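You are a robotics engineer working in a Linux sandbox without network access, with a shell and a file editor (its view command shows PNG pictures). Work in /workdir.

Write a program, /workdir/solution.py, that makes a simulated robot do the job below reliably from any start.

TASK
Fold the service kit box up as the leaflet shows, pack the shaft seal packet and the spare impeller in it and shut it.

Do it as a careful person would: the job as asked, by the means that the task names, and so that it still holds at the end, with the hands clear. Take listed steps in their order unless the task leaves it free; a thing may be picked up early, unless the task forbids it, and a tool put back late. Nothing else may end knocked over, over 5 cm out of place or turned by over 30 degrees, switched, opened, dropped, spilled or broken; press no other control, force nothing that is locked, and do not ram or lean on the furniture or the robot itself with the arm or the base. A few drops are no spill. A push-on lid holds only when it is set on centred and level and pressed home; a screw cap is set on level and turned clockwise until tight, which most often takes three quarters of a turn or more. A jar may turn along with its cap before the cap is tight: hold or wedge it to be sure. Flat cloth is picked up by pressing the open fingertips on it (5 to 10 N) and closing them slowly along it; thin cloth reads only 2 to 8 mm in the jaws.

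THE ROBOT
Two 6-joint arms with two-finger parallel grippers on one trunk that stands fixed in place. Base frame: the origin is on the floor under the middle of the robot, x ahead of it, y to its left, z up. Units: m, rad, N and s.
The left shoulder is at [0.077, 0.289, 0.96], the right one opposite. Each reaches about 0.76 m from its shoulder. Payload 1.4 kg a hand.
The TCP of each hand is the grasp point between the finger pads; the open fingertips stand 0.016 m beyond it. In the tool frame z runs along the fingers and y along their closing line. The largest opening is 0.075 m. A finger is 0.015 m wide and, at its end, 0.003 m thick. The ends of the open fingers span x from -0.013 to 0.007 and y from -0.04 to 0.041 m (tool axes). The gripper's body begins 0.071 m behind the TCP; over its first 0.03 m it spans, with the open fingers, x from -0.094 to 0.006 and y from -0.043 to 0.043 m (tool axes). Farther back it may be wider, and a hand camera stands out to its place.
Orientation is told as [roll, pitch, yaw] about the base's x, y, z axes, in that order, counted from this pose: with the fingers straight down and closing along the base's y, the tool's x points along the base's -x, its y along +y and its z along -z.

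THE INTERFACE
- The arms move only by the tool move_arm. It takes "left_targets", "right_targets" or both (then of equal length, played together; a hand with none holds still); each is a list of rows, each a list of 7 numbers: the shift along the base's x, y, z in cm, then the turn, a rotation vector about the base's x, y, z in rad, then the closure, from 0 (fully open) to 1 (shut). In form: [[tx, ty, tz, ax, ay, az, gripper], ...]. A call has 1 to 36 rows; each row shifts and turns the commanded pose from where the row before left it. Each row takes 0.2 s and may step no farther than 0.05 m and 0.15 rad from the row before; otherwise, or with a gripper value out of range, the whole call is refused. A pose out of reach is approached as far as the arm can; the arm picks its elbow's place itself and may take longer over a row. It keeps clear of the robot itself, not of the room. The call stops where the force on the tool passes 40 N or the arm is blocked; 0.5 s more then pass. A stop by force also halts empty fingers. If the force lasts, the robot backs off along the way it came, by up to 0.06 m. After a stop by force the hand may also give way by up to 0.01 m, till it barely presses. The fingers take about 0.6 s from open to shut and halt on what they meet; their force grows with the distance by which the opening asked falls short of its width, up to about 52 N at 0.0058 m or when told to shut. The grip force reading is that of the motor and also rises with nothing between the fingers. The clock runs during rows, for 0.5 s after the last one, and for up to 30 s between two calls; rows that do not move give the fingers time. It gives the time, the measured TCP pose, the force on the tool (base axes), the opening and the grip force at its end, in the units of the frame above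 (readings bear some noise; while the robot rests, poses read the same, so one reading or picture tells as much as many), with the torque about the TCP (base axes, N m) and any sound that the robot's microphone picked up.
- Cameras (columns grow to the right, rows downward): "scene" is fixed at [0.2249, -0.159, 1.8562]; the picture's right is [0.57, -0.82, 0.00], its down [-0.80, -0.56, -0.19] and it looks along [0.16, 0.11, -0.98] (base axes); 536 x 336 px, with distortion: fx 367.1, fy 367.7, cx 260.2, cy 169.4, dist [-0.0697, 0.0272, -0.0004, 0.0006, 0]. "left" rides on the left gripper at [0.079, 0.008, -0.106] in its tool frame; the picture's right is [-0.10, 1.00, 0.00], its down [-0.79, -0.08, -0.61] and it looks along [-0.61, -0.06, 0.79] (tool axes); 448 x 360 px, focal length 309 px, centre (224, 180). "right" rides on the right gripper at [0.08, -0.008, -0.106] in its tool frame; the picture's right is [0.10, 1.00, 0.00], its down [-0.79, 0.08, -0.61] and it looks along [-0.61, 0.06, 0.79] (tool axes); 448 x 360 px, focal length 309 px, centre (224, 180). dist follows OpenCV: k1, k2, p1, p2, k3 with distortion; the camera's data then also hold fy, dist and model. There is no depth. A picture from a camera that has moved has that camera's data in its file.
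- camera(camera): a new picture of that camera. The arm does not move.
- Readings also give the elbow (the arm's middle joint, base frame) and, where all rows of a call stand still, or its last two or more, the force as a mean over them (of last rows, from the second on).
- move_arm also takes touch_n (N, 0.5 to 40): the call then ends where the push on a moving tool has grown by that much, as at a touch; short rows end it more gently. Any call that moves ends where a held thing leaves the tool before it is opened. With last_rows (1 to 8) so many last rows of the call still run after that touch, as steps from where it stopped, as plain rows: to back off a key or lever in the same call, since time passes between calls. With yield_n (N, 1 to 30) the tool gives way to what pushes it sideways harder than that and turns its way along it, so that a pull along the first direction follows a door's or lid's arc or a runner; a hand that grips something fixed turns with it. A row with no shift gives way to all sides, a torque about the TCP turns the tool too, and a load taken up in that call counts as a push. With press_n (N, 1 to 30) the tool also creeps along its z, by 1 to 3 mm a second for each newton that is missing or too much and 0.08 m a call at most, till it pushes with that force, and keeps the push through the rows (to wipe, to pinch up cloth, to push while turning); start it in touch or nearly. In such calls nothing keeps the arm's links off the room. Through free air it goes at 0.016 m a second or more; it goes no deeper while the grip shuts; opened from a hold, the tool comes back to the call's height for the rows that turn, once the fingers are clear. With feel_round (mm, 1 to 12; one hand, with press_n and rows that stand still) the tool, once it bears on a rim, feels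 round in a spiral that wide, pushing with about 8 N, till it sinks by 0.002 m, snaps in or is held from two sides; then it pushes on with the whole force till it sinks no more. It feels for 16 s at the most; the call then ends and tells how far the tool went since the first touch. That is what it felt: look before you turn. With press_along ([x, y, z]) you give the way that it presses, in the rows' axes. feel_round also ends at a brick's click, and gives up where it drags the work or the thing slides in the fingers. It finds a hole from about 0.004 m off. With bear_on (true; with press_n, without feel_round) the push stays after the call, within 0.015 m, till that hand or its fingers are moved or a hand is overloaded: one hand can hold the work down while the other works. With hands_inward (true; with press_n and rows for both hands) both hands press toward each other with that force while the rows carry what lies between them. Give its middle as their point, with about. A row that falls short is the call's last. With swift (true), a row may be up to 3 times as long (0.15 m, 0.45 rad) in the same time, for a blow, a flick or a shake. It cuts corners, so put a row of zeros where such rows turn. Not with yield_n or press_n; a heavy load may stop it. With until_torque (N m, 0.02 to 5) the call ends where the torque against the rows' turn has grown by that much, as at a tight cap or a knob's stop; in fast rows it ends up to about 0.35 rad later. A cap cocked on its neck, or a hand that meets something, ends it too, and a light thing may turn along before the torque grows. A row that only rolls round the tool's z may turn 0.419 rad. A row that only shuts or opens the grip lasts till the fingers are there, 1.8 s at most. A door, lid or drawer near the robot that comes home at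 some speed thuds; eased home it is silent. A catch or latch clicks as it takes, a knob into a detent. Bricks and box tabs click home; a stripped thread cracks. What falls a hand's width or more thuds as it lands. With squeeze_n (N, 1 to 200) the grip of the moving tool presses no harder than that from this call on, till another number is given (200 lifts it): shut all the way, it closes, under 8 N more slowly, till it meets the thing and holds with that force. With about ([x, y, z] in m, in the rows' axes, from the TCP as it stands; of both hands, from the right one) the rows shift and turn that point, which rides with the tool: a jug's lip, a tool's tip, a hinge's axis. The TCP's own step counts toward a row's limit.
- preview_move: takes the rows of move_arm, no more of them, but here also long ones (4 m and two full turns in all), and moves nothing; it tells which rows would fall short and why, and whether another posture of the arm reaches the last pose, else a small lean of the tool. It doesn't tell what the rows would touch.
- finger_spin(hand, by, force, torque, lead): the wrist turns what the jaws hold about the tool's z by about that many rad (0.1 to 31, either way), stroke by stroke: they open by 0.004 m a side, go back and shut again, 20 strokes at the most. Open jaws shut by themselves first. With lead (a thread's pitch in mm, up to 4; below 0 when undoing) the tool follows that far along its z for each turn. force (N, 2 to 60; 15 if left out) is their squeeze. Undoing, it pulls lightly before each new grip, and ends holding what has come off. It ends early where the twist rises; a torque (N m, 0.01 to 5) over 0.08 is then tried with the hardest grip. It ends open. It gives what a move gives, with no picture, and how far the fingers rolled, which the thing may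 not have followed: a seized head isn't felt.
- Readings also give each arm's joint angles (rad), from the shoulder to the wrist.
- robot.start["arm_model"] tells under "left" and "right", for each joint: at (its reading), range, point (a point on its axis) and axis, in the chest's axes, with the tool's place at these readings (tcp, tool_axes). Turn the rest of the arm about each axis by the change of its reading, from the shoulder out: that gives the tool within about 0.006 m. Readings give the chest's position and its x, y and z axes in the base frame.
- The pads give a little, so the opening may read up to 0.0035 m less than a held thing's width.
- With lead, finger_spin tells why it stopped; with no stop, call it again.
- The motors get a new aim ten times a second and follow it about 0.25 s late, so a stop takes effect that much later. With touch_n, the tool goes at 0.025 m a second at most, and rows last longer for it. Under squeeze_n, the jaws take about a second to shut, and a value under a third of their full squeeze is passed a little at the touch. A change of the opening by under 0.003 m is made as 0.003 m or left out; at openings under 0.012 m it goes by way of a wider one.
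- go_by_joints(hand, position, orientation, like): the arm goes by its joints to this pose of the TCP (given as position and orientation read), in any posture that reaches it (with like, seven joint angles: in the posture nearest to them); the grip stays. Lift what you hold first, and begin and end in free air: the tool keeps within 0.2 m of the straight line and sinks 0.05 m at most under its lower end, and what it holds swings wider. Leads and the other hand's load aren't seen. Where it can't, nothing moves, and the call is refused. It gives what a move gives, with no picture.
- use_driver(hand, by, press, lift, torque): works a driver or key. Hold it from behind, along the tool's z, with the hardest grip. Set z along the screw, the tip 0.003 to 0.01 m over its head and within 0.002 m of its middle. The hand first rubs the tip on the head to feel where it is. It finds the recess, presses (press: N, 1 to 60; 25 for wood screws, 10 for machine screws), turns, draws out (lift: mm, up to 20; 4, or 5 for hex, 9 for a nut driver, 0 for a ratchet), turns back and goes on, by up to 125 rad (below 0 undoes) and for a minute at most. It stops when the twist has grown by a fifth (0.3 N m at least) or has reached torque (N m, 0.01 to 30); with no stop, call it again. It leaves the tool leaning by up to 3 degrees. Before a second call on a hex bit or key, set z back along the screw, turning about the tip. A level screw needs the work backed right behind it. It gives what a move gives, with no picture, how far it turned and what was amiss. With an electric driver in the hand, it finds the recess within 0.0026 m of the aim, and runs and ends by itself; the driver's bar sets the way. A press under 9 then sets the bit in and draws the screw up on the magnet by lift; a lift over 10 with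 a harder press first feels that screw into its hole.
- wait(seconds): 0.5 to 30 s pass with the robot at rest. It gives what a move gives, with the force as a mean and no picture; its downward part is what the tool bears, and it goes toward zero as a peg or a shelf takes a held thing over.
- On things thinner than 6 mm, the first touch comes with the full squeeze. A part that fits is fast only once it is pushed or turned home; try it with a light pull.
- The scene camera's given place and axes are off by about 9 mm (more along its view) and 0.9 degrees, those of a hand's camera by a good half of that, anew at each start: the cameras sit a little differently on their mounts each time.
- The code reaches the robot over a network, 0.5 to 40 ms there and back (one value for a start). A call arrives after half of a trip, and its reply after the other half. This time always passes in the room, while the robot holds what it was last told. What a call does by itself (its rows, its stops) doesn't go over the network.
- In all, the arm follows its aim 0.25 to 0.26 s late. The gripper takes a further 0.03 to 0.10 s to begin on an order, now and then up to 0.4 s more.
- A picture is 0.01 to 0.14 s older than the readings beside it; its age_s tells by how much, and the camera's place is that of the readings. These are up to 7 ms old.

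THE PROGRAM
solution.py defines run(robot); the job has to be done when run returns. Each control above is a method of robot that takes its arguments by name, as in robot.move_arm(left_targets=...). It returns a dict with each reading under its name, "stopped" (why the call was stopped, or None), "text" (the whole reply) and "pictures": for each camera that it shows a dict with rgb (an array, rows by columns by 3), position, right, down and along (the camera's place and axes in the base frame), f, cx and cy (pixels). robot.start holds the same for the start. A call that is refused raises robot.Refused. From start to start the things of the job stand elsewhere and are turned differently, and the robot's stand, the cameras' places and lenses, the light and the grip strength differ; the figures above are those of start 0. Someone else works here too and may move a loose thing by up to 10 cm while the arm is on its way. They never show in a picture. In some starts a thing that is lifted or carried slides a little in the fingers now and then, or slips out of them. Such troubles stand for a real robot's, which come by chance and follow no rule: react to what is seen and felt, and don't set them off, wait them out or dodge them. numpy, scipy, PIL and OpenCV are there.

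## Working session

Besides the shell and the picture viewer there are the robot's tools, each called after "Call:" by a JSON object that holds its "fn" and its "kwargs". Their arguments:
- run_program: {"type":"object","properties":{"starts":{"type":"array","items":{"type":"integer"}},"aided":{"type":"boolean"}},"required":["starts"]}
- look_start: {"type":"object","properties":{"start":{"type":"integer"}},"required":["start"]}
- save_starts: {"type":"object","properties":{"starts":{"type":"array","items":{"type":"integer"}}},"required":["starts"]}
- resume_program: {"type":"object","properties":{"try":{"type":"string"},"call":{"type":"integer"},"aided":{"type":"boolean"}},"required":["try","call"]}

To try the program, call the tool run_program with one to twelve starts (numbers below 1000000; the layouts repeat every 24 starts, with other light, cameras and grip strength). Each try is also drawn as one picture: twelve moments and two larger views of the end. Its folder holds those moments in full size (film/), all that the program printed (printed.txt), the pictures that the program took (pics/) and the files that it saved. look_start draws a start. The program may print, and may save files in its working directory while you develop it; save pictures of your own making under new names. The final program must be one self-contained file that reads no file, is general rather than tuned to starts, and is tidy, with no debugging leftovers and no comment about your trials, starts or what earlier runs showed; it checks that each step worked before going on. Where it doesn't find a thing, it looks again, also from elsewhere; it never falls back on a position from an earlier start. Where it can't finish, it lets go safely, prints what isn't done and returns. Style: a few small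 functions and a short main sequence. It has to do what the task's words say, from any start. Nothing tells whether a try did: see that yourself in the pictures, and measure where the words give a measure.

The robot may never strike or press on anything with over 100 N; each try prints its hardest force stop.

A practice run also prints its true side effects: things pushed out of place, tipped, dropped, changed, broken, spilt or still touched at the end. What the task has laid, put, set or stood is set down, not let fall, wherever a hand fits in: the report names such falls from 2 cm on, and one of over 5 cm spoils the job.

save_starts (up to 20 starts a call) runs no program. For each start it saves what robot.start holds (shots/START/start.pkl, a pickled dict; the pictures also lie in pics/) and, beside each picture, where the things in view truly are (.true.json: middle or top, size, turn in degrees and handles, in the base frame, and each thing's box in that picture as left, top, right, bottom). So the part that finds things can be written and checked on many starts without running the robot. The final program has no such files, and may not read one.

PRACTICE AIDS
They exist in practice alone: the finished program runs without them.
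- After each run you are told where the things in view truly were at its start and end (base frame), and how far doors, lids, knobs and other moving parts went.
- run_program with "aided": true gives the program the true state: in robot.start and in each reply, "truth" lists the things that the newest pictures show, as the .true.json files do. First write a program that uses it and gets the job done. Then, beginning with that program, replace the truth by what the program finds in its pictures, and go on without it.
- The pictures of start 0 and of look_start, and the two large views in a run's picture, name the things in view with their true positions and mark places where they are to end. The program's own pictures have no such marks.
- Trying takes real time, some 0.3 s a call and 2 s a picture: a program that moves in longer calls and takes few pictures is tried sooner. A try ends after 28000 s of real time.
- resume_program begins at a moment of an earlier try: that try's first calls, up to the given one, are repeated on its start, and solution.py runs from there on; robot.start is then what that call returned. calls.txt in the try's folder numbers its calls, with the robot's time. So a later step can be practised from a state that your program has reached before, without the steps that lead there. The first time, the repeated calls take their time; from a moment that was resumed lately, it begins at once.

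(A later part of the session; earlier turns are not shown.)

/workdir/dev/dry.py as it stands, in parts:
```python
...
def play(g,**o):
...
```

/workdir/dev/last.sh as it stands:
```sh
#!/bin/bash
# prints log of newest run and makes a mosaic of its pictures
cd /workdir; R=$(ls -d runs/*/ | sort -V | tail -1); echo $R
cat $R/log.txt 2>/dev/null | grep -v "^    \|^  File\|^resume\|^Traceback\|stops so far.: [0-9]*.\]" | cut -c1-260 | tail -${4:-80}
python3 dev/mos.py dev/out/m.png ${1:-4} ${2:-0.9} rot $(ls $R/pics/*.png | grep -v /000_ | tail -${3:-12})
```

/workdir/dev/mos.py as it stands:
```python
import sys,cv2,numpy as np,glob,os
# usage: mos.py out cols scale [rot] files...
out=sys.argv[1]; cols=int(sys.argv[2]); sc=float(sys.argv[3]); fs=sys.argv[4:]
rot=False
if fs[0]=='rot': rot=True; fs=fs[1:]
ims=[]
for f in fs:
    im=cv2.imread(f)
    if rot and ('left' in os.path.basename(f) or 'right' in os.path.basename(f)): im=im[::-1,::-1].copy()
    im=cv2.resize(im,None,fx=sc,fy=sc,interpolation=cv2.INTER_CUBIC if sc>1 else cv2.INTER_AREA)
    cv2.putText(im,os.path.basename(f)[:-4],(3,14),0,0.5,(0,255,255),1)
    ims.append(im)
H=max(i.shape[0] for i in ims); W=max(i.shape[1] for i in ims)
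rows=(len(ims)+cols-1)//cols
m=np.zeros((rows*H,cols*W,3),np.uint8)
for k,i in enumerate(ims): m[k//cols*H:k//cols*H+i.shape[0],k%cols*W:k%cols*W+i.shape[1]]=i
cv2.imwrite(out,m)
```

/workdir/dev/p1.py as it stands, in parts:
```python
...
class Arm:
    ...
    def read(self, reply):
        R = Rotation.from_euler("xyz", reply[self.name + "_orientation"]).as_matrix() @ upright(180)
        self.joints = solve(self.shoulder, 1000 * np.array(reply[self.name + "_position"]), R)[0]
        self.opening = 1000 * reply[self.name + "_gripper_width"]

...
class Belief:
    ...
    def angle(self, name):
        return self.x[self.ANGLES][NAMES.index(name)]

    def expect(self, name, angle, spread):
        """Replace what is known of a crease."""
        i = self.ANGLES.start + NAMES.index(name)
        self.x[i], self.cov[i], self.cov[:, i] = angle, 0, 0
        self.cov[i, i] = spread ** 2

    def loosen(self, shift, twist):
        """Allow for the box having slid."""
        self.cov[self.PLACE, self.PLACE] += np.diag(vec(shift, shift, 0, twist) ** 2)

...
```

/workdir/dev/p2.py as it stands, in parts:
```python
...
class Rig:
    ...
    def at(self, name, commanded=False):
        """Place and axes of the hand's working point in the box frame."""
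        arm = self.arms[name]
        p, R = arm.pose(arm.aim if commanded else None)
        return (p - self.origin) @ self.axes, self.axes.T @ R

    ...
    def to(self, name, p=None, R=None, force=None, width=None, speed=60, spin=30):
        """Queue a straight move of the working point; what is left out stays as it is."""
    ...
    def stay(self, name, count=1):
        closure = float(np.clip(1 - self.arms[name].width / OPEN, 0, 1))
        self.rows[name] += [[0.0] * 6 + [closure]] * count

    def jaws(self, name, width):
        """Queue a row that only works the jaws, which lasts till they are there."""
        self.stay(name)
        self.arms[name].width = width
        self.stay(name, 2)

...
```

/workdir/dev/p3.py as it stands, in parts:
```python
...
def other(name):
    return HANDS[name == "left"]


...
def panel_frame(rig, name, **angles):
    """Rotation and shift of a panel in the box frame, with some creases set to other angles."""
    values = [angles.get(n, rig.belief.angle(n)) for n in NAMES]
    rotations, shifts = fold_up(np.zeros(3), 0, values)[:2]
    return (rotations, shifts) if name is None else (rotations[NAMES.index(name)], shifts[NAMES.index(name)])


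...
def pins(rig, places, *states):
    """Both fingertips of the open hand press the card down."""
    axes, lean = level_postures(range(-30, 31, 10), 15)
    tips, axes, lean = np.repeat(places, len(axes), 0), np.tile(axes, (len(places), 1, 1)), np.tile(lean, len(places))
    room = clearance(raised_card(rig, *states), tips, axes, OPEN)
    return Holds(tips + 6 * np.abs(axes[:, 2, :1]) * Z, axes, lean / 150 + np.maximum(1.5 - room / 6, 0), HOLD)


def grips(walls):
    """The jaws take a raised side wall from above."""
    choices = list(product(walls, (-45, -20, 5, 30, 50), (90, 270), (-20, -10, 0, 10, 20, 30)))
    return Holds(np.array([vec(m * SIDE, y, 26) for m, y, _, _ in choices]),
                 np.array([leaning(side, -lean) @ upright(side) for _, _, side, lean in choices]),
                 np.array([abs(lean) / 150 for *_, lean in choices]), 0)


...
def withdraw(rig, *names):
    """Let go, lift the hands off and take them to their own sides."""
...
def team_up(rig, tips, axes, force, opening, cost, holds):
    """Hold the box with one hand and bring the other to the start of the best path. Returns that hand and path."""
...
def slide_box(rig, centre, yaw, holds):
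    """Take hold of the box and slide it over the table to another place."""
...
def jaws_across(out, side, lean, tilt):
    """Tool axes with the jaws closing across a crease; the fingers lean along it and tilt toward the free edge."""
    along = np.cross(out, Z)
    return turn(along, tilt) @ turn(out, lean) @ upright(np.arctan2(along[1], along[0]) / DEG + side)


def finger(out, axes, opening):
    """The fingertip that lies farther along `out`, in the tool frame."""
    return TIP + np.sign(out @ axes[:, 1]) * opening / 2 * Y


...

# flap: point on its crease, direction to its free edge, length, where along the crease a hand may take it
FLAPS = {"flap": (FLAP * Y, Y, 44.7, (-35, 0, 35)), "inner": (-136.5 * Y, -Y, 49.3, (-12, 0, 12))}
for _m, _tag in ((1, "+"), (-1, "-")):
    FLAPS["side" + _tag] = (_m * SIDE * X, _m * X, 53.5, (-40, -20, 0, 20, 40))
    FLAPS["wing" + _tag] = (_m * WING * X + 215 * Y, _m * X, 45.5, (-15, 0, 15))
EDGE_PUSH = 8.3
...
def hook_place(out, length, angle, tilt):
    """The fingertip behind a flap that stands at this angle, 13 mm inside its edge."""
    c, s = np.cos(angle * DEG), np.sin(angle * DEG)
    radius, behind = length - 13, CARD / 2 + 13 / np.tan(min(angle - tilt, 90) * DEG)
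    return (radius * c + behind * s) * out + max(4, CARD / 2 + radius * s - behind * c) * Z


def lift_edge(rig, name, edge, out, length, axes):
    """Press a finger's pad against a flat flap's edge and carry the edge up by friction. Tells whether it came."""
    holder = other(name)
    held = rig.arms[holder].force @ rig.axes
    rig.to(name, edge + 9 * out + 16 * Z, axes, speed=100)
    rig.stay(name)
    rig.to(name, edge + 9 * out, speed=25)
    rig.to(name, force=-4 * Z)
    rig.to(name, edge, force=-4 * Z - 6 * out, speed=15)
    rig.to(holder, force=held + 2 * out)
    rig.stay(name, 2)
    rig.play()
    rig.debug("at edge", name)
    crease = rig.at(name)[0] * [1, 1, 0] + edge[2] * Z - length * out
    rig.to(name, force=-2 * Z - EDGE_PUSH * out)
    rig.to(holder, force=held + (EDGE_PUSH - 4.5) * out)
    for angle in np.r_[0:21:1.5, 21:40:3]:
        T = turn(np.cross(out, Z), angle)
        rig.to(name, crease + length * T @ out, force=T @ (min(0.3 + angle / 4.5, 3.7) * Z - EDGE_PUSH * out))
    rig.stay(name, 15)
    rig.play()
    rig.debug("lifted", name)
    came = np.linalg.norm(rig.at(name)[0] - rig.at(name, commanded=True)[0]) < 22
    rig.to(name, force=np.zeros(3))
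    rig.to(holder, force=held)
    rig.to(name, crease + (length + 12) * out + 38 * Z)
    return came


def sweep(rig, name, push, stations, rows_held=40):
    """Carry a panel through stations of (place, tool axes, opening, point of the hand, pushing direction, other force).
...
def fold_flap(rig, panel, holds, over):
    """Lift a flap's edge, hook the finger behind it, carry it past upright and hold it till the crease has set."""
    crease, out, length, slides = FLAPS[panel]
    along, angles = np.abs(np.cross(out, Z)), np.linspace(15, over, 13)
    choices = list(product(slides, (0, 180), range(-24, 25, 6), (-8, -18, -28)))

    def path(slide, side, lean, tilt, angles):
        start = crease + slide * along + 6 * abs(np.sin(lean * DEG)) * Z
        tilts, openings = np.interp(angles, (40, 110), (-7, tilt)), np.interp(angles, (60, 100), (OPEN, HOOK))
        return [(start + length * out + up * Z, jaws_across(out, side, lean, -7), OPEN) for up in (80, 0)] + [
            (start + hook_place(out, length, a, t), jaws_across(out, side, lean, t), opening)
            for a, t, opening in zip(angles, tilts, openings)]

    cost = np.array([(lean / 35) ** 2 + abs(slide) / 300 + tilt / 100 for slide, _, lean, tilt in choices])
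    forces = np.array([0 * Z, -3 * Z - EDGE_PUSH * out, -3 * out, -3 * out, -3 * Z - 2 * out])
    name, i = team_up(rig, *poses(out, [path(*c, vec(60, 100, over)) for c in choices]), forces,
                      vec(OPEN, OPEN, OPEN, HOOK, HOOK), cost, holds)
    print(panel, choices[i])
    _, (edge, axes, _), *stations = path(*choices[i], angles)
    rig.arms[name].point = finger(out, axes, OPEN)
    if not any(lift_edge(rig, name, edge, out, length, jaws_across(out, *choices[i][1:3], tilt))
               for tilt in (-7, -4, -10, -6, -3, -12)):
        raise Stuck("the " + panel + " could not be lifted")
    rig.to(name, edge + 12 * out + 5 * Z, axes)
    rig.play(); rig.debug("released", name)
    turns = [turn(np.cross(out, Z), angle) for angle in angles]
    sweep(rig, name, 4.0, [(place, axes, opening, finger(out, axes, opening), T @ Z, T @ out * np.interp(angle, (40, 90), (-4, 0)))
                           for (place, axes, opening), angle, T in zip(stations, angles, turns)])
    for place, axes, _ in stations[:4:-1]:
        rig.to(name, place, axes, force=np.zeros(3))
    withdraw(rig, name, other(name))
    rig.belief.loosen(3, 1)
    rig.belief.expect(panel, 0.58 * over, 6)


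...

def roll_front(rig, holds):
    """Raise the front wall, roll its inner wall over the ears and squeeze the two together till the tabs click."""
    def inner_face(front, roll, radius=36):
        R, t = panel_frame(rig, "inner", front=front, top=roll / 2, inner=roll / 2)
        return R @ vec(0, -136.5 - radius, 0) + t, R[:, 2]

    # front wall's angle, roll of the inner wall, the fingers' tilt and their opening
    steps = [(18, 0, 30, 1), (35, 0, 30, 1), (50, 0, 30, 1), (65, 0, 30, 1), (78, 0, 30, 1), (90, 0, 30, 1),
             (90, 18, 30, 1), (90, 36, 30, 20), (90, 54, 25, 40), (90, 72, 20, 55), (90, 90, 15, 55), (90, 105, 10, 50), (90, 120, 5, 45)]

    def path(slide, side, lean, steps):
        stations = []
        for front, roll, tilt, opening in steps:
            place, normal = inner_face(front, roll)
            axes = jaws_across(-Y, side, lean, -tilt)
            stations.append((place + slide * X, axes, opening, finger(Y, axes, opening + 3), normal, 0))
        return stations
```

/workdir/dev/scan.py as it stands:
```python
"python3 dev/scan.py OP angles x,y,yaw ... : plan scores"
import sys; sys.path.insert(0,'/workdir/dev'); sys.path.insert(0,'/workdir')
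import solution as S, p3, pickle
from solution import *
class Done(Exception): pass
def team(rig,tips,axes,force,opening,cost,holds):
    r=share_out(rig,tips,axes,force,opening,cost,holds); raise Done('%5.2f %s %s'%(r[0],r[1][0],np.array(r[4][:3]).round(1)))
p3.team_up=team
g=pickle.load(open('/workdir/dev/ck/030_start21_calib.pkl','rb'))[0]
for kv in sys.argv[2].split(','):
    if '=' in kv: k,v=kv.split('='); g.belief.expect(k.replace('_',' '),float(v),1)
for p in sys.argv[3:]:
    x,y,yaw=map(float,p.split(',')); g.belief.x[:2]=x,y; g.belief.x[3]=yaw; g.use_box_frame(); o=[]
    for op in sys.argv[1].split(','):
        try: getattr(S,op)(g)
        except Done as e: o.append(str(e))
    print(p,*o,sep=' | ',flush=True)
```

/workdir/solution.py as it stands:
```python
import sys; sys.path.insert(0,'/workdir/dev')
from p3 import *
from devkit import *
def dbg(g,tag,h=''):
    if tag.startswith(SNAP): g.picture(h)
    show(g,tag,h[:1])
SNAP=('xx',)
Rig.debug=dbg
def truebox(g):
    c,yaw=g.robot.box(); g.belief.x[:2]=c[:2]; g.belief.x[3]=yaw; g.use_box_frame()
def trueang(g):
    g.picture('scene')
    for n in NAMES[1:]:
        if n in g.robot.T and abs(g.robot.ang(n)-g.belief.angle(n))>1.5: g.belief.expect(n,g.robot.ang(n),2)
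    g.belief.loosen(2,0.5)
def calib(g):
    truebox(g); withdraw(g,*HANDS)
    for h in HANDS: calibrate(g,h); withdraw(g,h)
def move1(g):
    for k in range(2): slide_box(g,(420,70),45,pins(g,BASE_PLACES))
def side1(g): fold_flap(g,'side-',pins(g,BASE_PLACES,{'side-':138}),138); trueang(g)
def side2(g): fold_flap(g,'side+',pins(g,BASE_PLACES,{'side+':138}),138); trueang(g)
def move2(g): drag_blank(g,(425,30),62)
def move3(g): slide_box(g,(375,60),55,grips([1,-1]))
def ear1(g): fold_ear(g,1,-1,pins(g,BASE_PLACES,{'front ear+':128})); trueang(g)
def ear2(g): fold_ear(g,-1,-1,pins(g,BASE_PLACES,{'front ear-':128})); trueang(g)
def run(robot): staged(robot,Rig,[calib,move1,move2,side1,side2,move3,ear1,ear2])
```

```bash
cd /workdir; python3 - <<'E'
s=open('dev/p3.py').read()
s=s[:s.index('def roll_front')]
s=s.replace('''# flap: point on its crease, direction to its free edge, length, where along the crease a hand may take it
FLAPS = {"flap": (FLAP * Y, Y, 44.7, (-35, 0, 35)), "inner": (-136.5 * Y, -Y, 49.3, (-12, 0, 12))}''',
'''# flap: point on its crease, direction to its free edge, length, the force that bends it there, places along it
FLAPS = {"flap": (FLAP * Y, Y, 44.7, 4.2, (-35, 0, 35)), "front": (-END * Y, -Y, 109.2, 2.3, (-15, 0, 15))}''')
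s=s.replace("53.5, (-40,","53.5, 3.7, (-40,").replace("45.5, (-15,","45.5, 3.7, (-15,")
s=s.replace("def lift_edge(rig, name, edge, out, length, axes):","def lift_edge(rig, name, edge, out, length, bend, axes):")
s=s.replace('''    held = rig.arms[holder].force @ rig.axes
    rig.to(name, edge + 9''','''    held, press = rig.arms[holder].force @ rig.axes, min(EDGE_PUSH, 3 * bend)
    rig.to(name, edge + 9''')
s=s.replace('''    rig.to(name, force=-2 * Z - EDGE_PUSH * out)
    rig.to(holder, force=held + (EDGE_PUSH - 4.5) * out)''','''    rig.to(name, force=-2 * Z - press * out)
    rig.to(holder, force=held + (press - 4.5) * out)''')
s=s.replace("force=T @ (min(0.3 + angle / 4.5, 3.7) * Z - EDGE_PUSH * out))","force=T @ (bend * min(0.08 + angle / 16.5, 1) * Z - press * out))")
s=s.replace("crease, out, length, slides = FLAPS[panel]","crease, out, length, bend, slides = FLAPS[panel]")
s=s.replace("lift_edge(rig, name, edge, out, length, jaws_across","lift_edge(rig, name, edge, out, length, bend, jaws_across")
s=s.replace("sweep(rig, name, 4.0, [(place, axes, opening, finger(out, axes, opening), T @ Z, T @ out * np.interp(angle, (40, 90), (-4, 0)))",
"sweep(rig, name, bend, [(place, axes, opening, finger(out, axes, opening), T @ Z, T @ out * np.interp(angle, (40, 90), (-bend, 0)))")
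s=s.replace("vec(60, 100, over)) for c","vec(60, min(100, over), over)) for c")
s+='''FRONT_HOLDS = np.array([[x, y, CARD] for x in (-25, 0, 25) for y in (0, 15, 30, 45)])


def roll_front(rig, holds):
    """Raise the front wall, roll its inner wall over the ears and squeeze the two together till the tabs click."""
    def inner_face(front, roll):
        R, t = panel_frame(rig, "inner", front=front, top=roll / 2, inner=roll / 2)
        return R @ vec(0, -136.5 - 36, 0) + t, R[:, 2]

    def path(slide, side, lean, steps):
        stations = []
        for front, roll in steps:
            place, normal = inner_face(front, roll)
            axes = jaws_across(-Y, side, lean, -np.interp(roll, (45, 140), (30, 0)))
            opening = np.interp(roll, (75, 105), (55, place[1] + END + 2))
            point = finger(Y, axes, opening + np.interp(roll, (75, 105), (6, 0)))
            more = np.interp(roll, (0, 12, 120, 165), (0, 3, 3, -2.5))
            pressing = normal if roll <= 90 else -Z
            stations.append((place + slide * X, axes, opening, point, pressing, more * pressing))
        return stations

    steps = [(front, 0) for front in np.linspace(rig.belief.angle("front") - 16, 90, 7)] + [(90, roll) for roll in range(12, 169, 12)]
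    choices = list(product((-15, 0, 15), (0, 180), range(-24, 25, 6)))
    paths = [path(*choice, [steps[0], (90, 12), (90, 90), (90, 168)]) for choice in choices]
    tips = np.array([[place + R @ (TIP - point) for place, R, _, point, *_ in stations] for stations in paths])
    axes = np.array([[station[1] for station in stations] for stations in paths])
    name, i = team_up(rig, np.concatenate([tips[:, :1] + 60 * Z, tips], 1), axes[:, [0, 0, 1, 2, 3]],
                      np.array([0 * Z, 3 * Y, 6 * Y, -6 * Z, -3 * Z]), vec(OPEN, 55, 55, 50, 20),
                      np.array([(lean / 35) ** 2 + abs(slide) / 300 for slide, _, lean in choices]), holds)
    print("roll", choices[i])
    rig.jaws(name, 55)
    sweep(rig, name, 2.7, path(*choices[i], steps), 2)
    rig.jaws(name, 0)
    rig.play(squeeze_n=20)
    rig.debug("pinched", name)
    rig.stay(name, 10)
    rig.play(squeeze_n=50)
    rig.debug("pinched", name)
    withdraw(rig, name, other(name))
    rig.belief.loosen(3, 1)
    for panel in ("front", "top", "inner", "front ear+", "front ear-", "side+", "side-"):
        rig.belief.expect(panel, 90, 2)
'''
open('dev/p3.py','w').write(s)
s=open('solution.py').read()
s=s.replace("def run(","def front(g): fold_flap(g,'front',pins(g,FRONT_HOLDS),92); trueang(g)\ndef roll(g): roll_front(g,pins(g,FRONT_HOLDS)); trueang(g)\ndef run(").replace("ear1,ear2]","ear1,ear2,front,roll]").replace("SNAP=('xx',)","SNAP=('pinched',)")
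open('solution.py','w').write(s)
E
python3 dev/dry.py 065_start21_ear2 front roll; python3 dev/scan.py front,roll side+=80,side-=80,front_ear+=77,front_ear-=77 370,69,57 370,120,57 370,170,57 400,100,45 400,150,45 350,150,70 350,100,80 400,80,30
```

```text
right [1.  0.8 8. ] z [ 3.1  1.2 -9.4] x [-9.5  0.4 -3.1] hold [-25.  30.   6.] [-1.3 -4.8 -8.7] [ 2.2  8.4 -5. ]
look 1
front (0, 0, 18, -28)
== front 0.5
right [-2.5  0.8  3.7] z [ 4.1  4.6 -7.9] x [-9.1  2.  -3.5] hold [25. 45.  4.] [ 1.7 -0.  -9.8] [-9.8  0.  -1.7]
look 1
roll (-15, 0, 24)
370,69,57 | -0.08 r [1.  0.8 7.9] | -3.67 r [-2.3  0.8  3.7]
370,120,57 | -0.35 r [0.7 0.9 6.7] | -4.89 r [-3.7  0.8  5.9]
370,170,57 | -0.29 r [ 0.   0.8 17.1] | -6.34 r [-5.5  0.9 10. ]
400,100,45 |  1.34 r [ 1.   0.8 24.7] | -1.19 r [-0.9  0.8 17.2]
400,150,45 |  1.10 r [ 0.8  0.8 24.3] | -1.20 r [-0.9  0.8 17.2]
350,150,70 |  0.38 l [ 0.8  0.7 17.1] | -5.53 r [-5.4  0.8 19. ]
350,100,80 |  0.87 l [ 0.4  0.9 25. ] | -7.23 r [-7.6  0.8 25. ]
400,80,30 |  1.52 r [ 1.1  0.8 25.3] |  0.04 r [ 0.9  0.8 10.5]Traceback (most recent call last):
  File "/workdir/dev/dry.py", line 25, in <module>
    t=time.time(); getattr(S,n)(g); print('==',n,round(time.time()-t,1))
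                   ~~~~~~~~~~~~^^^
  File "/workdir/solution.py", line 28, in roll
    def roll(g): roll_front(g,pins(g,FRONT_HOLDS)); trueang(g)
                 ~~~~~~~~~~^^^^^^^^^^^^^^^^^^^^^^^
  File "/workdir/dev/p3.py", line 471, in roll_front
    sweep(rig, name, 2.7, path(*choices[i], steps), 2)
    ~~~~~^^^^^^^^^^^^^^^^^^^^^^^^^^^^^^^^^^^^^^^^^^^^^
  File "/workdir/dev/p3.py", line 360, in sweep
    rig.to(name, place, axes, (push * normal + force) * (k > 0), opening, speed=30)
    ~~~~~~^^^^^^^^^^^^^^^^^^^^^^^^^^^^^^^^^^^^^^^^^^^^^^^^^^^^^^^^^^^^^^^^^^^^^^^^^
  File "/workdir/dev/p2.py", line 42, in to
    self.rows[name].append(arm.row(
                           ~~~~~~~^
        self.origin + self.axes @ (p0 + u * shift), self.axes @ expm(u * rotation) @ R0,
        ^^^^^^^^^^^^^^^^^^^^^^^^^^^^^^^^^^^^^^^^^^^^^^^^^^^^^^^^^^^^^^^^^^^^^^^^^^^^^^^^
        self.axes @ (force0 + u * more), width0 if width is None else width0 + u * (width - width0)))
        ^^^^^^^^^^^^^^^^^^^^^^^^^^^^^^^^^^^^^^^^^^^^^^^^^^^^^^^^^^^^^^^^^^^^^^^^^^^^^^^^^^^^^^^^^^^^
  File "/workdir/dev/p1.py", line 290, in row
    raise Stuck(f"a pose is out of the {self.name} arm's reach")
p1.Stuck: a pose is out of the right arm's reach
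```

```bash
cd /workdir; python3 - <<'E'
s=open('dev/p3.py').read()
a=s.index('    def path(slide, side, lean, steps):'); b=s.index('    steps = [(front, 0) for front')
s=s[:a]+'''    def path(slide, side, lean, tilt, steps):
        stations = []
        for front, roll in steps:
            place, normal = inner_face(front, roll)
            axes = jaws_across(-Y, side, lean, -np.interp(roll, (60, 140), (tilt, 0)))
            opening = np.interp(roll, (100, 125), (55, place[1] + END + 2))
            back = np.array([[0, 0, 0], [0, 3, 0], [0, 7.5, -13]]) * [1, np.sign(axes[1, 1]), 1] @ axes.T
            place = place + slide * X - (back @ normal).max() * normal
            pressing = normal if roll <= 90 else -Z
            more = np.interp(roll, (0, 12, 120, 165), (0, 3, 3, -2.5))
            stations.append((place, axes, opening, finger(Y, axes, opening), pressing, more * pressing))
        return stations

'''+s[b:]
s=s.replace("choices = list(product((-15, 0, 15), (0, 180), range(-24, 25, 6)))\n    paths = [path(*choice, [steps[0]","choices = list(product((-15, 0, 15), (0, 180), range(-24, 25, 6), (-10, 0, 10, 20)))\n    paths = [path(*choice, [steps[0]")
s=s.replace("np.array([(lean / 35) ** 2 + abs(slide) / 300 for slide, _, lean in choices])","np.array([(lean / 35) ** 2 + abs(slide) / 300 - tilt / 50 for slide, _, lean, tilt in choices])")
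open('dev/p3.py','w').write(s)
E
python3 dev/dry.py 065_start21_ear2 front roll; python3 dev/scan.py front,roll side+=80,side-=80,front_ear+=77,front_ear-=77,front=50 370,69,57 370,120,57 370,170,57 400,100,45 400,150,45 350,150,70 350,100,80 400,80,30 400,120,15 450,150,15 350,120,45
```

```text
right [1.  0.8 8. ] z [ 3.1  1.2 -9.4] x [-9.5  0.4 -3.1] hold [-25.  30.   6.] [-1.3 -4.8 -8.7] [ 2.2  8.4 -5. ]
look 1
front (0, 0, 18, -28)
== front 0.5
right [0.6 0.8 3.3] z [ 4.1  1.6 -9. ] x [-9.1  0.7 -4. ] hold [25. 45.  4.] [ 1.7 -0.  -9.8] [-9.8  0.  -1.7]
look 1
roll (-15, 0, 24, 10)
  GAP 6
  GAP 1
  GAP 3
  GAP 10
  GAP 5
  GAP 2
  GAP 7
  GAP 7
  GAP 7
  GAP 7
  GAP 7
  GAP 7
  GAP 7
== roll 0.7
370,69,57 | -0.08 r [1.  0.8 7.9] | -0.81 r [0.6 0.8 3.3]
370,120,57 | -0.35 r [0.7 0.9 6.7] | -1.52 r [-0.2  0.8  4.4]
370,170,57 | -0.29 r [ 0.   0.8 17.1] | -1.12 l [0.2 0.5 8.3]
400,100,45 |  1.34 r [ 1.   0.8 24.7] |  0.57 r [ 0.9  0.8 17.2]
400,150,45 |  1.10 r [ 0.8  0.8 24.3] | -0.05 r [ 0.2  0.8 17.2]
350,150,70 |  0.38 l [ 0.8  0.7 17.1] |  0.24 l [ 0.1  0.7 22.8]
350,100,80 |  0.87 l [ 0.4  0.9 25. ] |  0.34 l [ 0.3  0.9 20. ]
400,80,30 |  1.52 r [ 1.1  0.8 25.3] |  0.56 r [ 0.9  0.8 17.2]
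400,120,15 |  1.54 r [ 1.1  0.7 26.4] |  0.48 r [ 0.8  0.7 17.2]
450,150,15 |  1.29 r [ 1.   0.7 25.3] |  0.48 r [ 0.8  0.7 17.2]
350,120,45 |  1.24 r [ 0.7  0.8 26.6] |  0.12 r [ 0.9  0.9 10.8]
```

Call:
{"fn": "resume_program", "kwargs": {"try": "065_start21", "call": 150, "aided": true}}

```text
start 21: the program ran to its end; ended at 426 s after 23 calls; force stops 0; side effects: kit box is still touched; kit box roll is still touched; picture: runs/066_start21/film.png
truly, at the start (base frame, m): service kit box middle [0.501, 0.055, 0.741], turned 19.0 degrees; shaft seal packet middle [0.767, -0.179, 0.749], turned -83.0 degrees; service kit box inside top [0.5, 0.056, 0.743], turned 19.0 degrees; spare impeller middle [0.632, -0.221, 0.748], turned -42.0 degrees; service kit box lid flap middle [0.407, 0.334, 0.741], turned to 0.0 degrees (shut 90.0, open 0.0); service kit box left front ear middle [0.426, -0.079, 0.741], turned to -0.0 degrees (shut 90.0, open 0.0); service kit box lid middle [0.436, 0.245, 0.741], turned to 0.0 degrees (shut 90.0, open 0.0); service kit box left side middle [0.393, 0.018, 0.741], turned to -0.0 degrees (shut 90.0, open 0.0); service kit box left lid wing middle [0.339, 0.216, 0.741], turned to 0.0 degrees (shut 90.0, open 0.0); service kit box right lid wing middle [0.532, 0.281, 0.741], turned to 0.0 degrees (shut 90.0, open 0.0); service kit box inner wall middle [0.552, -0.1, 0.741], turned to -0.0 degrees (shut 90.0, open 0.0); service kit box wall top middle [0.543, -0.072, 0.741], turned to -0.0 degrees (shut 90.0, open 0.0); service kit box front wall middle [0.534, -0.043, 0.741], turned to -0.0 degrees (shut 90.0, open 0.0); service kit box left back ear middle [0.361, 0.116, 0.741], turned to 0.0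 degrees (shut 90.0, open 0.0); service kit box back wall middle [0.468, 0.152, 0.741], turned to -0.0 degrees (shut 90.0, open 0.0); service kit box right back ear middle [0.575, 0.188, 0.741], turned to 0.0 degrees (shut 90.0, open 0.0)
truly, at the end (base frame, m): service kit box middle [0.371, 0.068, 0.741], turned 57.0 degrees; shaft seal packet middle [0.767, -0.179, 0.749], turned -83.0 degrees; service kit box inside top [0.369, 0.069, 0.743], turned 57.0 degrees; spare impeller middle [0.632, -0.221, 0.748], turned -42.0 degrees; service kit box inner wall middle [0.47, 0.004, 0.813], turned to 1.2 degrees (shut 90.0, open 0.0); service kit box wall top middle [0.465, 0.007, 0.784], turned to 31.3 degrees (shut 90.0, open 0.0); service kit box front wall middle [0.45, 0.017, 0.761], turned to 47.9 degrees (shut 90.0, open 0.0); service kit box left front ear middle [0.403, -0.028, 0.773], turned to 77.4 degrees (shut 90.0, open 0.0); service kit box back wall middle [0.284, 0.125, 0.742], turned to 0.2 degrees (shut 90.0, open 0.0); service kit box left side middle [0.321, -0.008, 0.768], turned to 79.0 degrees (shut 90.0, open 0.0); service kit box right front ear middle [0.472, 0.078, 0.773], turned to 77.8 degrees (shut 90.0, open 0.0); service kit box left back ear middle [0.235, 0.047, 0.767], turned to -1.0 degrees (shut 90.0, open 0.0); service kit box right side middle [0.421, 0.145, 0.768], turned to 79.5 degrees (shut 90.0, open 0.0); service kit box right back ear middle [0.335, 0.201, 0.767], turned to -1.0 degrees (shut 90.0, open 0.0); service kit box lid middle [0.202, 0.178, 0.742], turned to -0.2 degrees (shut 90.0, open 0.0); service kit box left lid wing middle [0.144, 0.094, 0.742], turned to 0.3 degrees (shut 90.0, open 0.0)
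truly, parts that move: service kit box lid flap turns from 90 (shut) to 0 (open) degrees: 0 at the start, 0 to 0.3 on the way, 0.3 at the end; service kit box left front ear turns from 90 (shut) to 0 (open) degrees: -0 at the start, -1.1 to 134 on the way, 77.4 at the end; service kit box lid turns from 90 (shut) to 0 (open) degrees: 0 at the start, -0.2 to 0 on the way, -0.2 at the end; service kit box left side turns from 90 (shut) to 0 (open) degrees: -0 at the start, -0 to 91.6 on the way, 79 at the end; service kit box left lid wing turns from 90 (shut) to 0 (open) degrees: 0 at the start, 0 to 0.4 on the way, 0.3 at the end; service kit box right lid wing turns from 90 (shut) to 0 (open) degrees: 0 at the start, 0 to 0.5 on the way, 0.5 at the end; service kit box inner wall turns from 90 (shut) to 0 (open) degrees: -0 at the start, -0 to 13.1 on the way, 1.2 at the end; service kit box wall top turns from 90 (shut) to 0 (open) degrees: -0 at the start, -0 to 59.2 on the way, 31.3 at the end
```

```bash
cd /workdir; dev/last.sh 4 0.9 12 120
```

```text
runs/066_start21/
right [1.  0.8 8. ] z [ 3.1  1.2 -9.4] x [-9.5  0.4 -3.1] hold [-25.  30.   6.] [-1.3 -4.8 -8.7] [ 2.2  8.4 -5. ]
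153 hold 0.94 l:-26,38,3 P1,0,-19 w74.6 g0 box[370  69 741] 57 t0 fe-=77 s-=81 be+=-1 s+=81 fe+=77
look 0.95
front (0, 0, 18, -28)
156 at edge r:1,-182,2 P0,5,-5 w75.0 g1
158 lifted r:-1,-135,61 P-1,4,-1 w75.0 g1 in=13 tp=59 fr=9
159 at edge r:1,-181,2 P0,5,-5 w75.0 g2 in=0 tp=29 fr=-0
161 lifted r:-6,-121,49 P-1,2,1 w75.0 g1 in=4 tp=42 fr=35
162 at edge r:1,-175,2 P0,5,-5 w75.0 g2 in=1 tp=30 fr=13
164 lifted r:-9,-114,49 P-1,2,2 w75.0 g1 tp=34 fr=45
165 at edge r:-0,-177,2 P0,5,-5 w75.0 g2 tp=30 fr=13
167 lifted r:-11,-115,49 P-0,2,1 w75.0 g1 tp=34 fr=44
168 at edge r:0,-177,1 P-0,5,-4 w75.0 g1 tp=29 fr=5
170 lifted r:-8,-115,49 P-1,2,2 w75.0 g1 tp=36 fr=44
171 at edge r:1,-173,2 P-0,4,-5 w75.0 g1 tp=30 fr=16
173 lifted r:-10,-112,48 P-1,2,2 w75.0 g1 s-=79 tp=31 fr=48 s+=80
p1.Stuck: the front could not be lifted

173 failed l:-26,33,4 P1,0,-18 w74.6 g0 r:-10,-112,48 P-3,-10,15 w75.0 g1 box[371  68 741] 57 t0 fe-=77 s-=79 tp=31 fr=48 s+=80 fe+=78 | est[375.4  58.7 744.6  56.3] s-=80 s+=81 fe-=76 fe+=78
```

```bash
cd /workdir; python3 - <<'E'
s=open('dev/p3.py').read()
s=s.replace("rig.at(name, commanded=True)[0]) < 22","rig.at(name, commanded=True)[0]) < 4.6 * press")
s=s.replace('''    """The fingertip behind a flap that stands at this angle, 13 mm inside its edge."""
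    c, s = np.cos(angle * DEG), np.sin(angle * DEG)
    radius, behind = length - 13, CARD / 2 + 13 / np.tan(min(angle - tilt, 90) * DEG)''','''    """The fingertip behind a flap that stands at this angle, well inside its edge."""
    c, s = np.cos(angle * DEG), np.sin(angle * DEG)
    inside = np.interp(angle, (30, 80), (13, max(13, length / 4.5)))
    radius, behind = length - inside, CARD / 2 + inside / np.tan(min(angle - tilt, 90) * DEG)''')
s=s.replace("return R @ vec(0, -136.5 - 36, 0) + t, R[:, 2]","return R @ vec(0, -136.5 - np.interp(roll, (0, 30), (29, 36)), 0) + t, R[:, 2]")
open('dev/p3.py','w').write(s)
E
rm -f dev/ck/066*; python3 dev/dry.py 065_start21_ear2 front roll | grep -v GAP
```

```text
right [1.  0.8 8.6] z [ 3.1  1.2 -9.4] x [-9.5  0.4 -3.1] hold [-25.  30.   6.] [-1.3 -4.8 -8.7] [ 2.2  8.4 -5. ]
look 1
front (0, 0, 18, -28)
== front 0.6
right [0.6 0.8 3.3] z [ 4.1  1.6 -9. ] x [-9.1  0.7 -4. ] hold [25. 45.  4.] [ 1.7 -0.  -9.8] [-9.8  0.  -1.7]
look 1
roll (-15, 0, 24, 10)
== roll 0.8
```

Call:
{"fn": "resume_program", "kwargs": {"try": "065_start21", "call": 150, "aided": true}}

```text
start 21: the program ran to its end; ended at 446 s after 53 calls; force stops 0; side effects: none; picture: runs/067_start21/film.png
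truly, at the start (base frame, m): service kit box middle [0.501, 0.055, 0.741], turned 19.0 degrees; shaft seal packet middle [0.767, -0.179, 0.749], turned -83.0 degrees; service kit box inside top [0.5, 0.056, 0.743], turned 19.0 degrees; spare impeller middle [0.632, -0.221, 0.748], turned -42.0 degrees; service kit box lid flap middle [0.407, 0.334, 0.741], turned to 0.0 degrees (shut 90.0, open 0.0); service kit box left front ear middle [0.426, -0.079, 0.741], turned to -0.0 degrees (shut 90.0, open 0.0); service kit box lid middle [0.436, 0.245, 0.741], turned to 0.0 degrees (shut 90.0, open 0.0); service kit box left side middle [0.393, 0.018, 0.741], turned to -0.0 degrees (shut 90.0, open 0.0); service kit box left lid wing middle [0.339, 0.216, 0.741], turned to 0.0 degrees (shut 90.0, open 0.0); service kit box right lid wing middle [0.532, 0.281, 0.741], turned to 0.0 degrees (shut 90.0, open 0.0); service kit box inner wall middle [0.552, -0.1, 0.741], turned to -0.0 degrees (shut 90.0, open 0.0); service kit box wall top middle [0.543, -0.072, 0.741], turned to -0.0 degrees (shut 90.0, open 0.0); service kit box front wall middle [0.534, -0.043, 0.741], turned to -0.0 degrees (shut 90.0, open 0.0); service kit box left back ear middle [0.361, 0.116, 0.741], turned to 0.0 degrees (shut 90.0, open 0.0); service kit box back wall middle [0.468, 0.152, 0.741], turned to -0.0 degrees (shut 90.0, open 0.0); service kit box right back ear middle [0.575, 0.188, 0.741], turned to 0.0 degrees (shut 90.0, open 0.0)
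truly, at the end (base frame, m): service kit box middle [0.37, 0.069, 0.741], turned 57.0 degrees; shaft seal packet middle [0.767, -0.179, 0.749], turned -83.0 degrees; service kit box inside top [0.369, 0.07, 0.743], turned 57.0 degrees; spare impeller middle [0.632, -0.221, 0.748], turned -42.0 degrees; service kit box right lid wing middle [0.255, 0.266, 0.742], turned to 0.4 degrees (shut 90.0, open 0.0); service kit box right back ear middle [0.336, 0.203, 0.767], turned to -1.0 degrees (shut 90.0, open 0.0); service kit box lid middle [0.202, 0.178, 0.742], turned to -0.0 degrees (shut 90.0, open 0.0); service kit box lid flap middle [0.123, 0.229, 0.742], turned to 0.2 degrees (shut 90.0, open 0.0); service kit box right side middle [0.421, 0.147, 0.767], turned to 74.8 degrees (shut 90.0, open 0.0); service kit box back wall middle [0.284, 0.125, 0.742], turned to 0.0 degrees (shut 90.0, open 0.0); service kit box left back ear middle [0.233, 0.046, 0.767], turned to -1.0 degrees (shut 90.0, open 0.0); service kit box left lid wing middle [0.143, 0.094, 0.742], turned to 0.3 degrees (shut 90.0, open 0.0); service kit box right front ear middle [0.473, 0.081, 0.775], turned to 77.2 degrees (shut 90.0, open 0.0); service kit box left front ear middle [0.401, -0.03, 0.775], turned to 76.7 degrees (shut 90.0, open 0.0); service kit box left side middle [0.319, -0.01, 0.767], turned to 74.3 degrees (shut 90.0, open 0.0); service kit box front wall middle [0.45, 0.017, 0.761], turned to 46.2 degrees (shut 90.0, open 0.0)
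truly, parts that move: service kit box lid flap turns from 90 (shut) to 0 (open) degrees: 0 at the start, 0 to 0.3 on the way, 0.2 at the end; service kit box left front ear turns from 90 (shut) to 0 (open) degrees: -0 at the start, -0 to 91.3 on the way, 76.7 at the end; service kit box lid turns from 90 (shut) to 0 (open) degrees: 0 at the start, -0.2 to 0 on the way, -0 at the end; service kit box left side turns from 90 (shut) to 0 (open) degrees: -0 at the start, -0 to 80.7 on the way, 74.3 at the end; service kit box left lid wing turns from 90 (shut) to 0 (open) degrees: 0 at the start, 0 to 0.3 on the way, 0.3 at the end; service kit box right lid wing turns from 90 (shut) to 0 (open) degrees: 0 at the start, 0 to 0.5 on the way, 0.4 at the end; service kit box inner wall turns from 90 (shut) to 0 (open) degrees: -0 at the start, -0 to 13.2 on the way, 1.3 at the end; service kit box wall top turns from 90 (shut) to 0 (open) degrees: -0 at the start, -0 to 56.2 on the way, 28.3 at the end
```

```bash
cd /workdir; dev/last.sh 4 0.9 12 120
```

```text
runs/067_start21/
right [1.  0.8 8.6] z [ 3.1  1.2 -9.4] x [-9.5  0.4 -3.1] hold [-25.  30.   6.] [-1.3 -4.8 -8.7] [ 2.2  8.4 -5. ]
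153 hold 0.92 l:-26,37,3 P1,-0,-19 w74.7 g0 box[370  69 741] 57 t0 fe-=77 s-=81 be+=-1 s+=81 fe+=77
look 0.98
front (0, 0, 18, -28)
156 at edge r:1,-181,1 P0,5,-5 w75.0 g1
158 lifted r:-0,-134,63 P-0,4,-2 w75.0 g2 in=13 tp=56 fr=12
159 released r:1,-198,6 P1,-1,-3 w74.7 g0 in=0 tp=28 fr=2
160 swept [   0.  -178.2    5.9] 2.3 r:1,-179,3 P0,0,0 w74.7 g0
161 swept [   0.  -171.1   30.4] 2.1 r:-1,-160,26 P-0,2,2 w74.9 g1 in=4 tp=37 fr=9
162 swept [   0.  -157.8   52.8] 2.0 r:-2,-145,44 P-0,2,2 w74.9 g0 in=6 tp=44 fr=16
163 swept [   0.  -138.9   70.4] 1.9 r:-2,-132,62 P0,2,1 w74.9 g1 tp=47 fr=25
164 swept [   0.  -116.3   82.1] 2.2 r:-2,-117,75 P-0,2,2 w68.0 g1 tp=48 fr=37
165 swept [  0.  -94.1  86.7] 2.4 r:-2,-95,83 P0,3,1 w52.6 g1 fe-=79 s-=79 in=7 tp=50 fr=52 s+=79 fe+=79
166 swept [  0.  -75.1  88.3] 2.1 r:-0,-73,89 P0,2,-1 w37.2 g0 fe-=83 s-=76 tp=47 fr=69 s+=77 fe+=84
167 swept [  0.  -75.1  88.3] 1.9 r:-1,-73,89 P1,2,-1 w37.2 g1
168 swept [  0.  -75.1  88.3] 1.6 r:-0,-73,89 P1,2,-1 w37.2 g0
170 held r:-0,-72,89 P1,2,-1 w37.2 g1
174 == front box[370  69 741] 57 t0 fe-=77 s-=76 in=1 tp=29 fr=38 s+=77 fe+=77 | est[375.7  58.5 744.6  56.2] s-=76 s+=77 fe-=77 fe+=78 fr=38 tp=29
right [0.6 0.8 3.3] z [ 4.1  1.6 -9. ] x [-9.1  0.7 -4. ] hold [25. 45.  4.] [ 1.7 -0.  -9.8] [-9.8  0.  -1.7]
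177 hold 0.96 l:25,47,3 P1,1,-18 w74.7 g0
look 0.8
roll (-15, 0, 24, 10)
180 swept [ -15.  -164.7   21. ] 2.7 r:-13,-164,22 P1,-0,-1 w55.1 g0
181 swept [ -15.  -149.7   54.1] 1.7 r:-14,-140,57 P0,1,-0 w55.1 g0 fr=41
182 swept [ -15.  -121.2   79.2] 1.1 r:-13,-116,79 P1,1,-2 w55.1 g0 tp=32 fr=52
183 swept [-15.  -83.4  90.4] 1.6 r:-13,-88,88 P0,2,-1 w55.0 g0 fe-=82 s-=74 in=3 tp=36 fr=68 s+=75 fe+=82
   ! 184 ['right hand out of reach, approached as far as the arm can: row 4 (row 4: the arm would meet the other arm; short by 0.003 m and 0.0 rad)']
184 swept [-15.  -64.7  94.5] 0.6 r:-16,-57,91 P1,3,-4 w55.0 g0 fe-=91 in=4 tp=38 fr=85 fe+=90
   ! 185 ['right hand out of reach, approached as far as the arm can: row 3 (row 3: the arm would meet the other arm; short by 0.004 m and 0.0 rad)']
185 swept [-15.  -49.1  87.2] 1.5 r:-16,-57,91 P6,5,-15 w55.0 g0
   ! 186 ['right hand out of reach, approached as far as the arm can: row 1 (row 1: the arm would meet the other arm; short by 0.006 m and 0.0 rad)']
186 swept [-15.  -38.9  73.1] 2.7 r:-16,-57,91 P12,8,-29 w55.0 g0
   ! 187 ['right hand out of reach, approached as far as the arm can: row 1 (row 1: the arm would meet the other arm; short by 0.006 m and 0.017 rad)']
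187 swept [-15.  -35.5  56.8] 3.9 r:-16,-56,91 P18,9,-44 w55.0 g0
   ! 188 ['right hand out of reach, approached as far as the arm can: row 1 (row 1: the arm would meet the other arm; short by 0.008 m and 0.017 rad)']
188 swept [-15.  -38.7  41.2] 5.1 r:-17,-61,90 P24,10,-59 w51.9 g0
189 swept [-15.  -47.7  28.4] 6.3 r:-15,-64,87 P27,9,-66 w31.9 g0 fe-=87 fr=83 fe+=88
190 swept [-15.  -60.8  20.3] 6.7 r:-11,-74,88 P28,7,-66 w18.9 g0 fe-=86 tp=37 fr=78 fe+=86
191 swept [-15.  -60.8  20.3] 6.7 r:-10,-74,88 P28,7,-66 w16.6 g0
192 swept [-15.  -60.8  20.3] 6.7 r:-10,-74,88 P28,7,-66 w16.6 g0
193 held r:-10,-74,88 P28,7,-66 w16.6 g0
195 pinched r:-10,-75,88 P29,7,-66 w0.0 g10 fe-=83 tp=36 fr=71 fe+=84
197 pinched r:-10,-75,88 P29,7,-66 w0.0 g10
203 == roll box[370  69 741] 57 t0 fe-=77 s-=74 in=1 tp=28 fr=46 s+=75 fe+=77 | est[376.3  56.9 744.7  55.9] s-=74 s+=75 fe-=77 fe+=77 fr=46 tp=28 in=1
```

```bash
cd /workdir; rm -f dev/ck/067*; python3 - <<'E'
s=open('solution.py').read()
s=s.replace("def run(","def move4(g): slide_box(g,(405,90),36,grips([1,-1]))\ndef run(").replace("ear2,front","ear2,move4,front")
open('solution.py','w').write(s)
s=open('dev/p3.py').read()
s=s.replace("for y in (0, 15, 30, 45)])","for y in (15, 30, 45, 55)])")
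open('dev/p3.py','w').write(s)
E
python3 dev/dry.py 065_start21_ear2 move4 front roll
```

```text
slide left 0.9770751750837846 [-86.5 -45.   26. ]
look 1
== move4 0.1
right [ 1.2  0.8 30.1] z [ 2.1  1.2 -9.7] x [-9.8  0.3 -2.1] hold [-25.  55.   3.] [  0.   0. -10.] [-7.1 -7.1  0. ]
look 1
front (0, 0, 12, -28)
== front 0.5
right [ 0.9  0.7 26.7] z [ 4.1  3.1 -8.6] x [-9.1  1.4 -3.8] hold [25. 55.  6.] [ 1.3 -4.8 -8.7] [-2.2  8.4 -5. ]
look 1
roll (-15, 0, 24, 20)
== roll 0.8
```

Call:
{"fn": "resume_program", "kwargs": {"try": "065_start21", "call": 150, "aided": true}}

```text
start 21: the program ran to its end; ended at 471 s after 61 calls; force stops 0; side effects: none; picture: runs/068_start21/film.png
truly, at the start (base frame, m): service kit box middle [0.501, 0.055, 0.741], turned 19.0 degrees; shaft seal packet middle [0.767, -0.179, 0.749], turned -83.0 degrees; service kit box inside top [0.5, 0.056, 0.743], turned 19.0 degrees; spare impeller middle [0.632, -0.221, 0.748], turned -42.0 degrees; service kit box lid flap middle [0.407, 0.334, 0.741], turned to 0.0 degrees (shut 90.0, open 0.0); service kit box left front ear middle [0.426, -0.079, 0.741], turned to -0.0 degrees (shut 90.0, open 0.0); service kit box lid middle [0.436, 0.245, 0.741], turned to 0.0 degrees (shut 90.0, open 0.0); service kit box left side middle [0.393, 0.018, 0.741], turned to -0.0 degrees (shut 90.0, open 0.0); service kit box left lid wing middle [0.339, 0.216, 0.741], turned to 0.0 degrees (shut 90.0, open 0.0); service kit box right lid wing middle [0.532, 0.281, 0.741], turned to 0.0 degrees (shut 90.0, open 0.0); service kit box inner wall middle [0.552, -0.1, 0.741], turned to -0.0 degrees (shut 90.0, open 0.0); service kit box wall top middle [0.543, -0.072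, 0.741], turned to -0.0 degrees (shut 90.0, open 0.0); service kit box front wall middle [0.534, -0.043, 0.741], turned to -0.0 degrees (shut 90.0, open 0.0); service kit box left back ear middle [0.361, 0.116, 0.741], turned to 0.0 degrees (shut 90.0, open 0.0); service kit box back wall middle [0.468, 0.152, 0.741], turned to -0.0 degrees (shut 90.0, open 0.0); service kit box right back ear middle [0.575, 0.188, 0.741], turned to 0.0 degrees (shut 90.0, open 0.0)
truly, at the end (base frame, m): service kit box middle [0.403, 0.099, 0.741], turned 37.0 degrees; shaft seal packet middle [0.767, -0.179, 0.749], turned -83.0 degrees; service kit box inside top [0.402, 0.1, 0.743], turned 37.0 degrees; spare impeller middle [0.632, -0.221, 0.748], turned -42.0 degrees; service kit box lid flap middle [0.227, 0.336, 0.742], turned to 0.2 degrees (shut 90.0, open 0.0); service kit box right lid wing middle [0.363, 0.324, 0.742], turned to 0.4 degrees (shut 90.0, open 0.0); service kit box lid middle [0.283, 0.261, 0.742], turned to -0.2 degrees (shut 90.0, open 0.0); service kit box right back ear middle [0.415, 0.236, 0.768], turned to -1.0 degrees (shut 90.0, open 0.0); service kit box left lid wing middle [0.199, 0.202, 0.742], turned to 0.3 degrees (shut 90.0, open 0.0); service kit box back wall middle [0.341, 0.182, 0.742], turned to 0.2 degrees (shut 90.0, open 0.0); service kit box left back ear middle [0.268, 0.127, 0.768], turned to -0.9 degrees (shut 90.0, open 0.0); service kit box right side middle [0.476, 0.153, 0.768], turned to 80.8 degrees (shut 90.0, open 0.0); service kit box left side middle [0.329, 0.045, 0.768], turned to 79.9 degrees (shut 90.0, open 0.0); service kit box left front ear middle [0.399, -0.002, 0.773], turned to 79.5 degrees (shut 90.0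, open 0.0); service kit box right front ear middle [0.499, 0.073, 0.772], turned to 80.2 degrees (shut 90.0, open 0.0); service kit box inner wall middle [0.462, 0.019, 0.814], turned to 13.2 degrees (shut 90.0, open 0.0)
truly, parts that move: service kit box lid flap turns from 90 (shut) to 0 (open) degrees: 0 at the start, 0 to 0.3 on the way, 0.2 at the end; service kit box left front ear turns from 90 (shut) to 0 (open) degrees: -0 at the start, -0 to 121.2 on the way, 79.5 at the end; service kit box lid turns from 90 (shut) to 0 (open) degrees: 0 at the start, -0.2 to 0 on the way, -0.2 at the end; service kit box left side turns from 90 (shut) to 0 (open) degrees: -0 at the start, -0 to 90 on the way, 79.9 at the end; service kit box left lid wing turns from 90 (shut) to 0 (open) degrees: 0 at the start, 0 to 0.3 on the way, 0.3 at the end; service kit box right lid wing turns from 90 (shut) to 0 (open) degrees: 0 at the start, 0 to 0.5 on the way, 0.4 at the end; service kit box inner wall turns from 90 (shut) to 0 (open) degrees: -0 at the start, -0.1 to 31.7 on the way, 13.2 at the end; service kit box wall top turns from 90 (shut) to 0 (open) degrees: -0 at the start, -0 to 88.9 on the way, 46.5 at the end
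```

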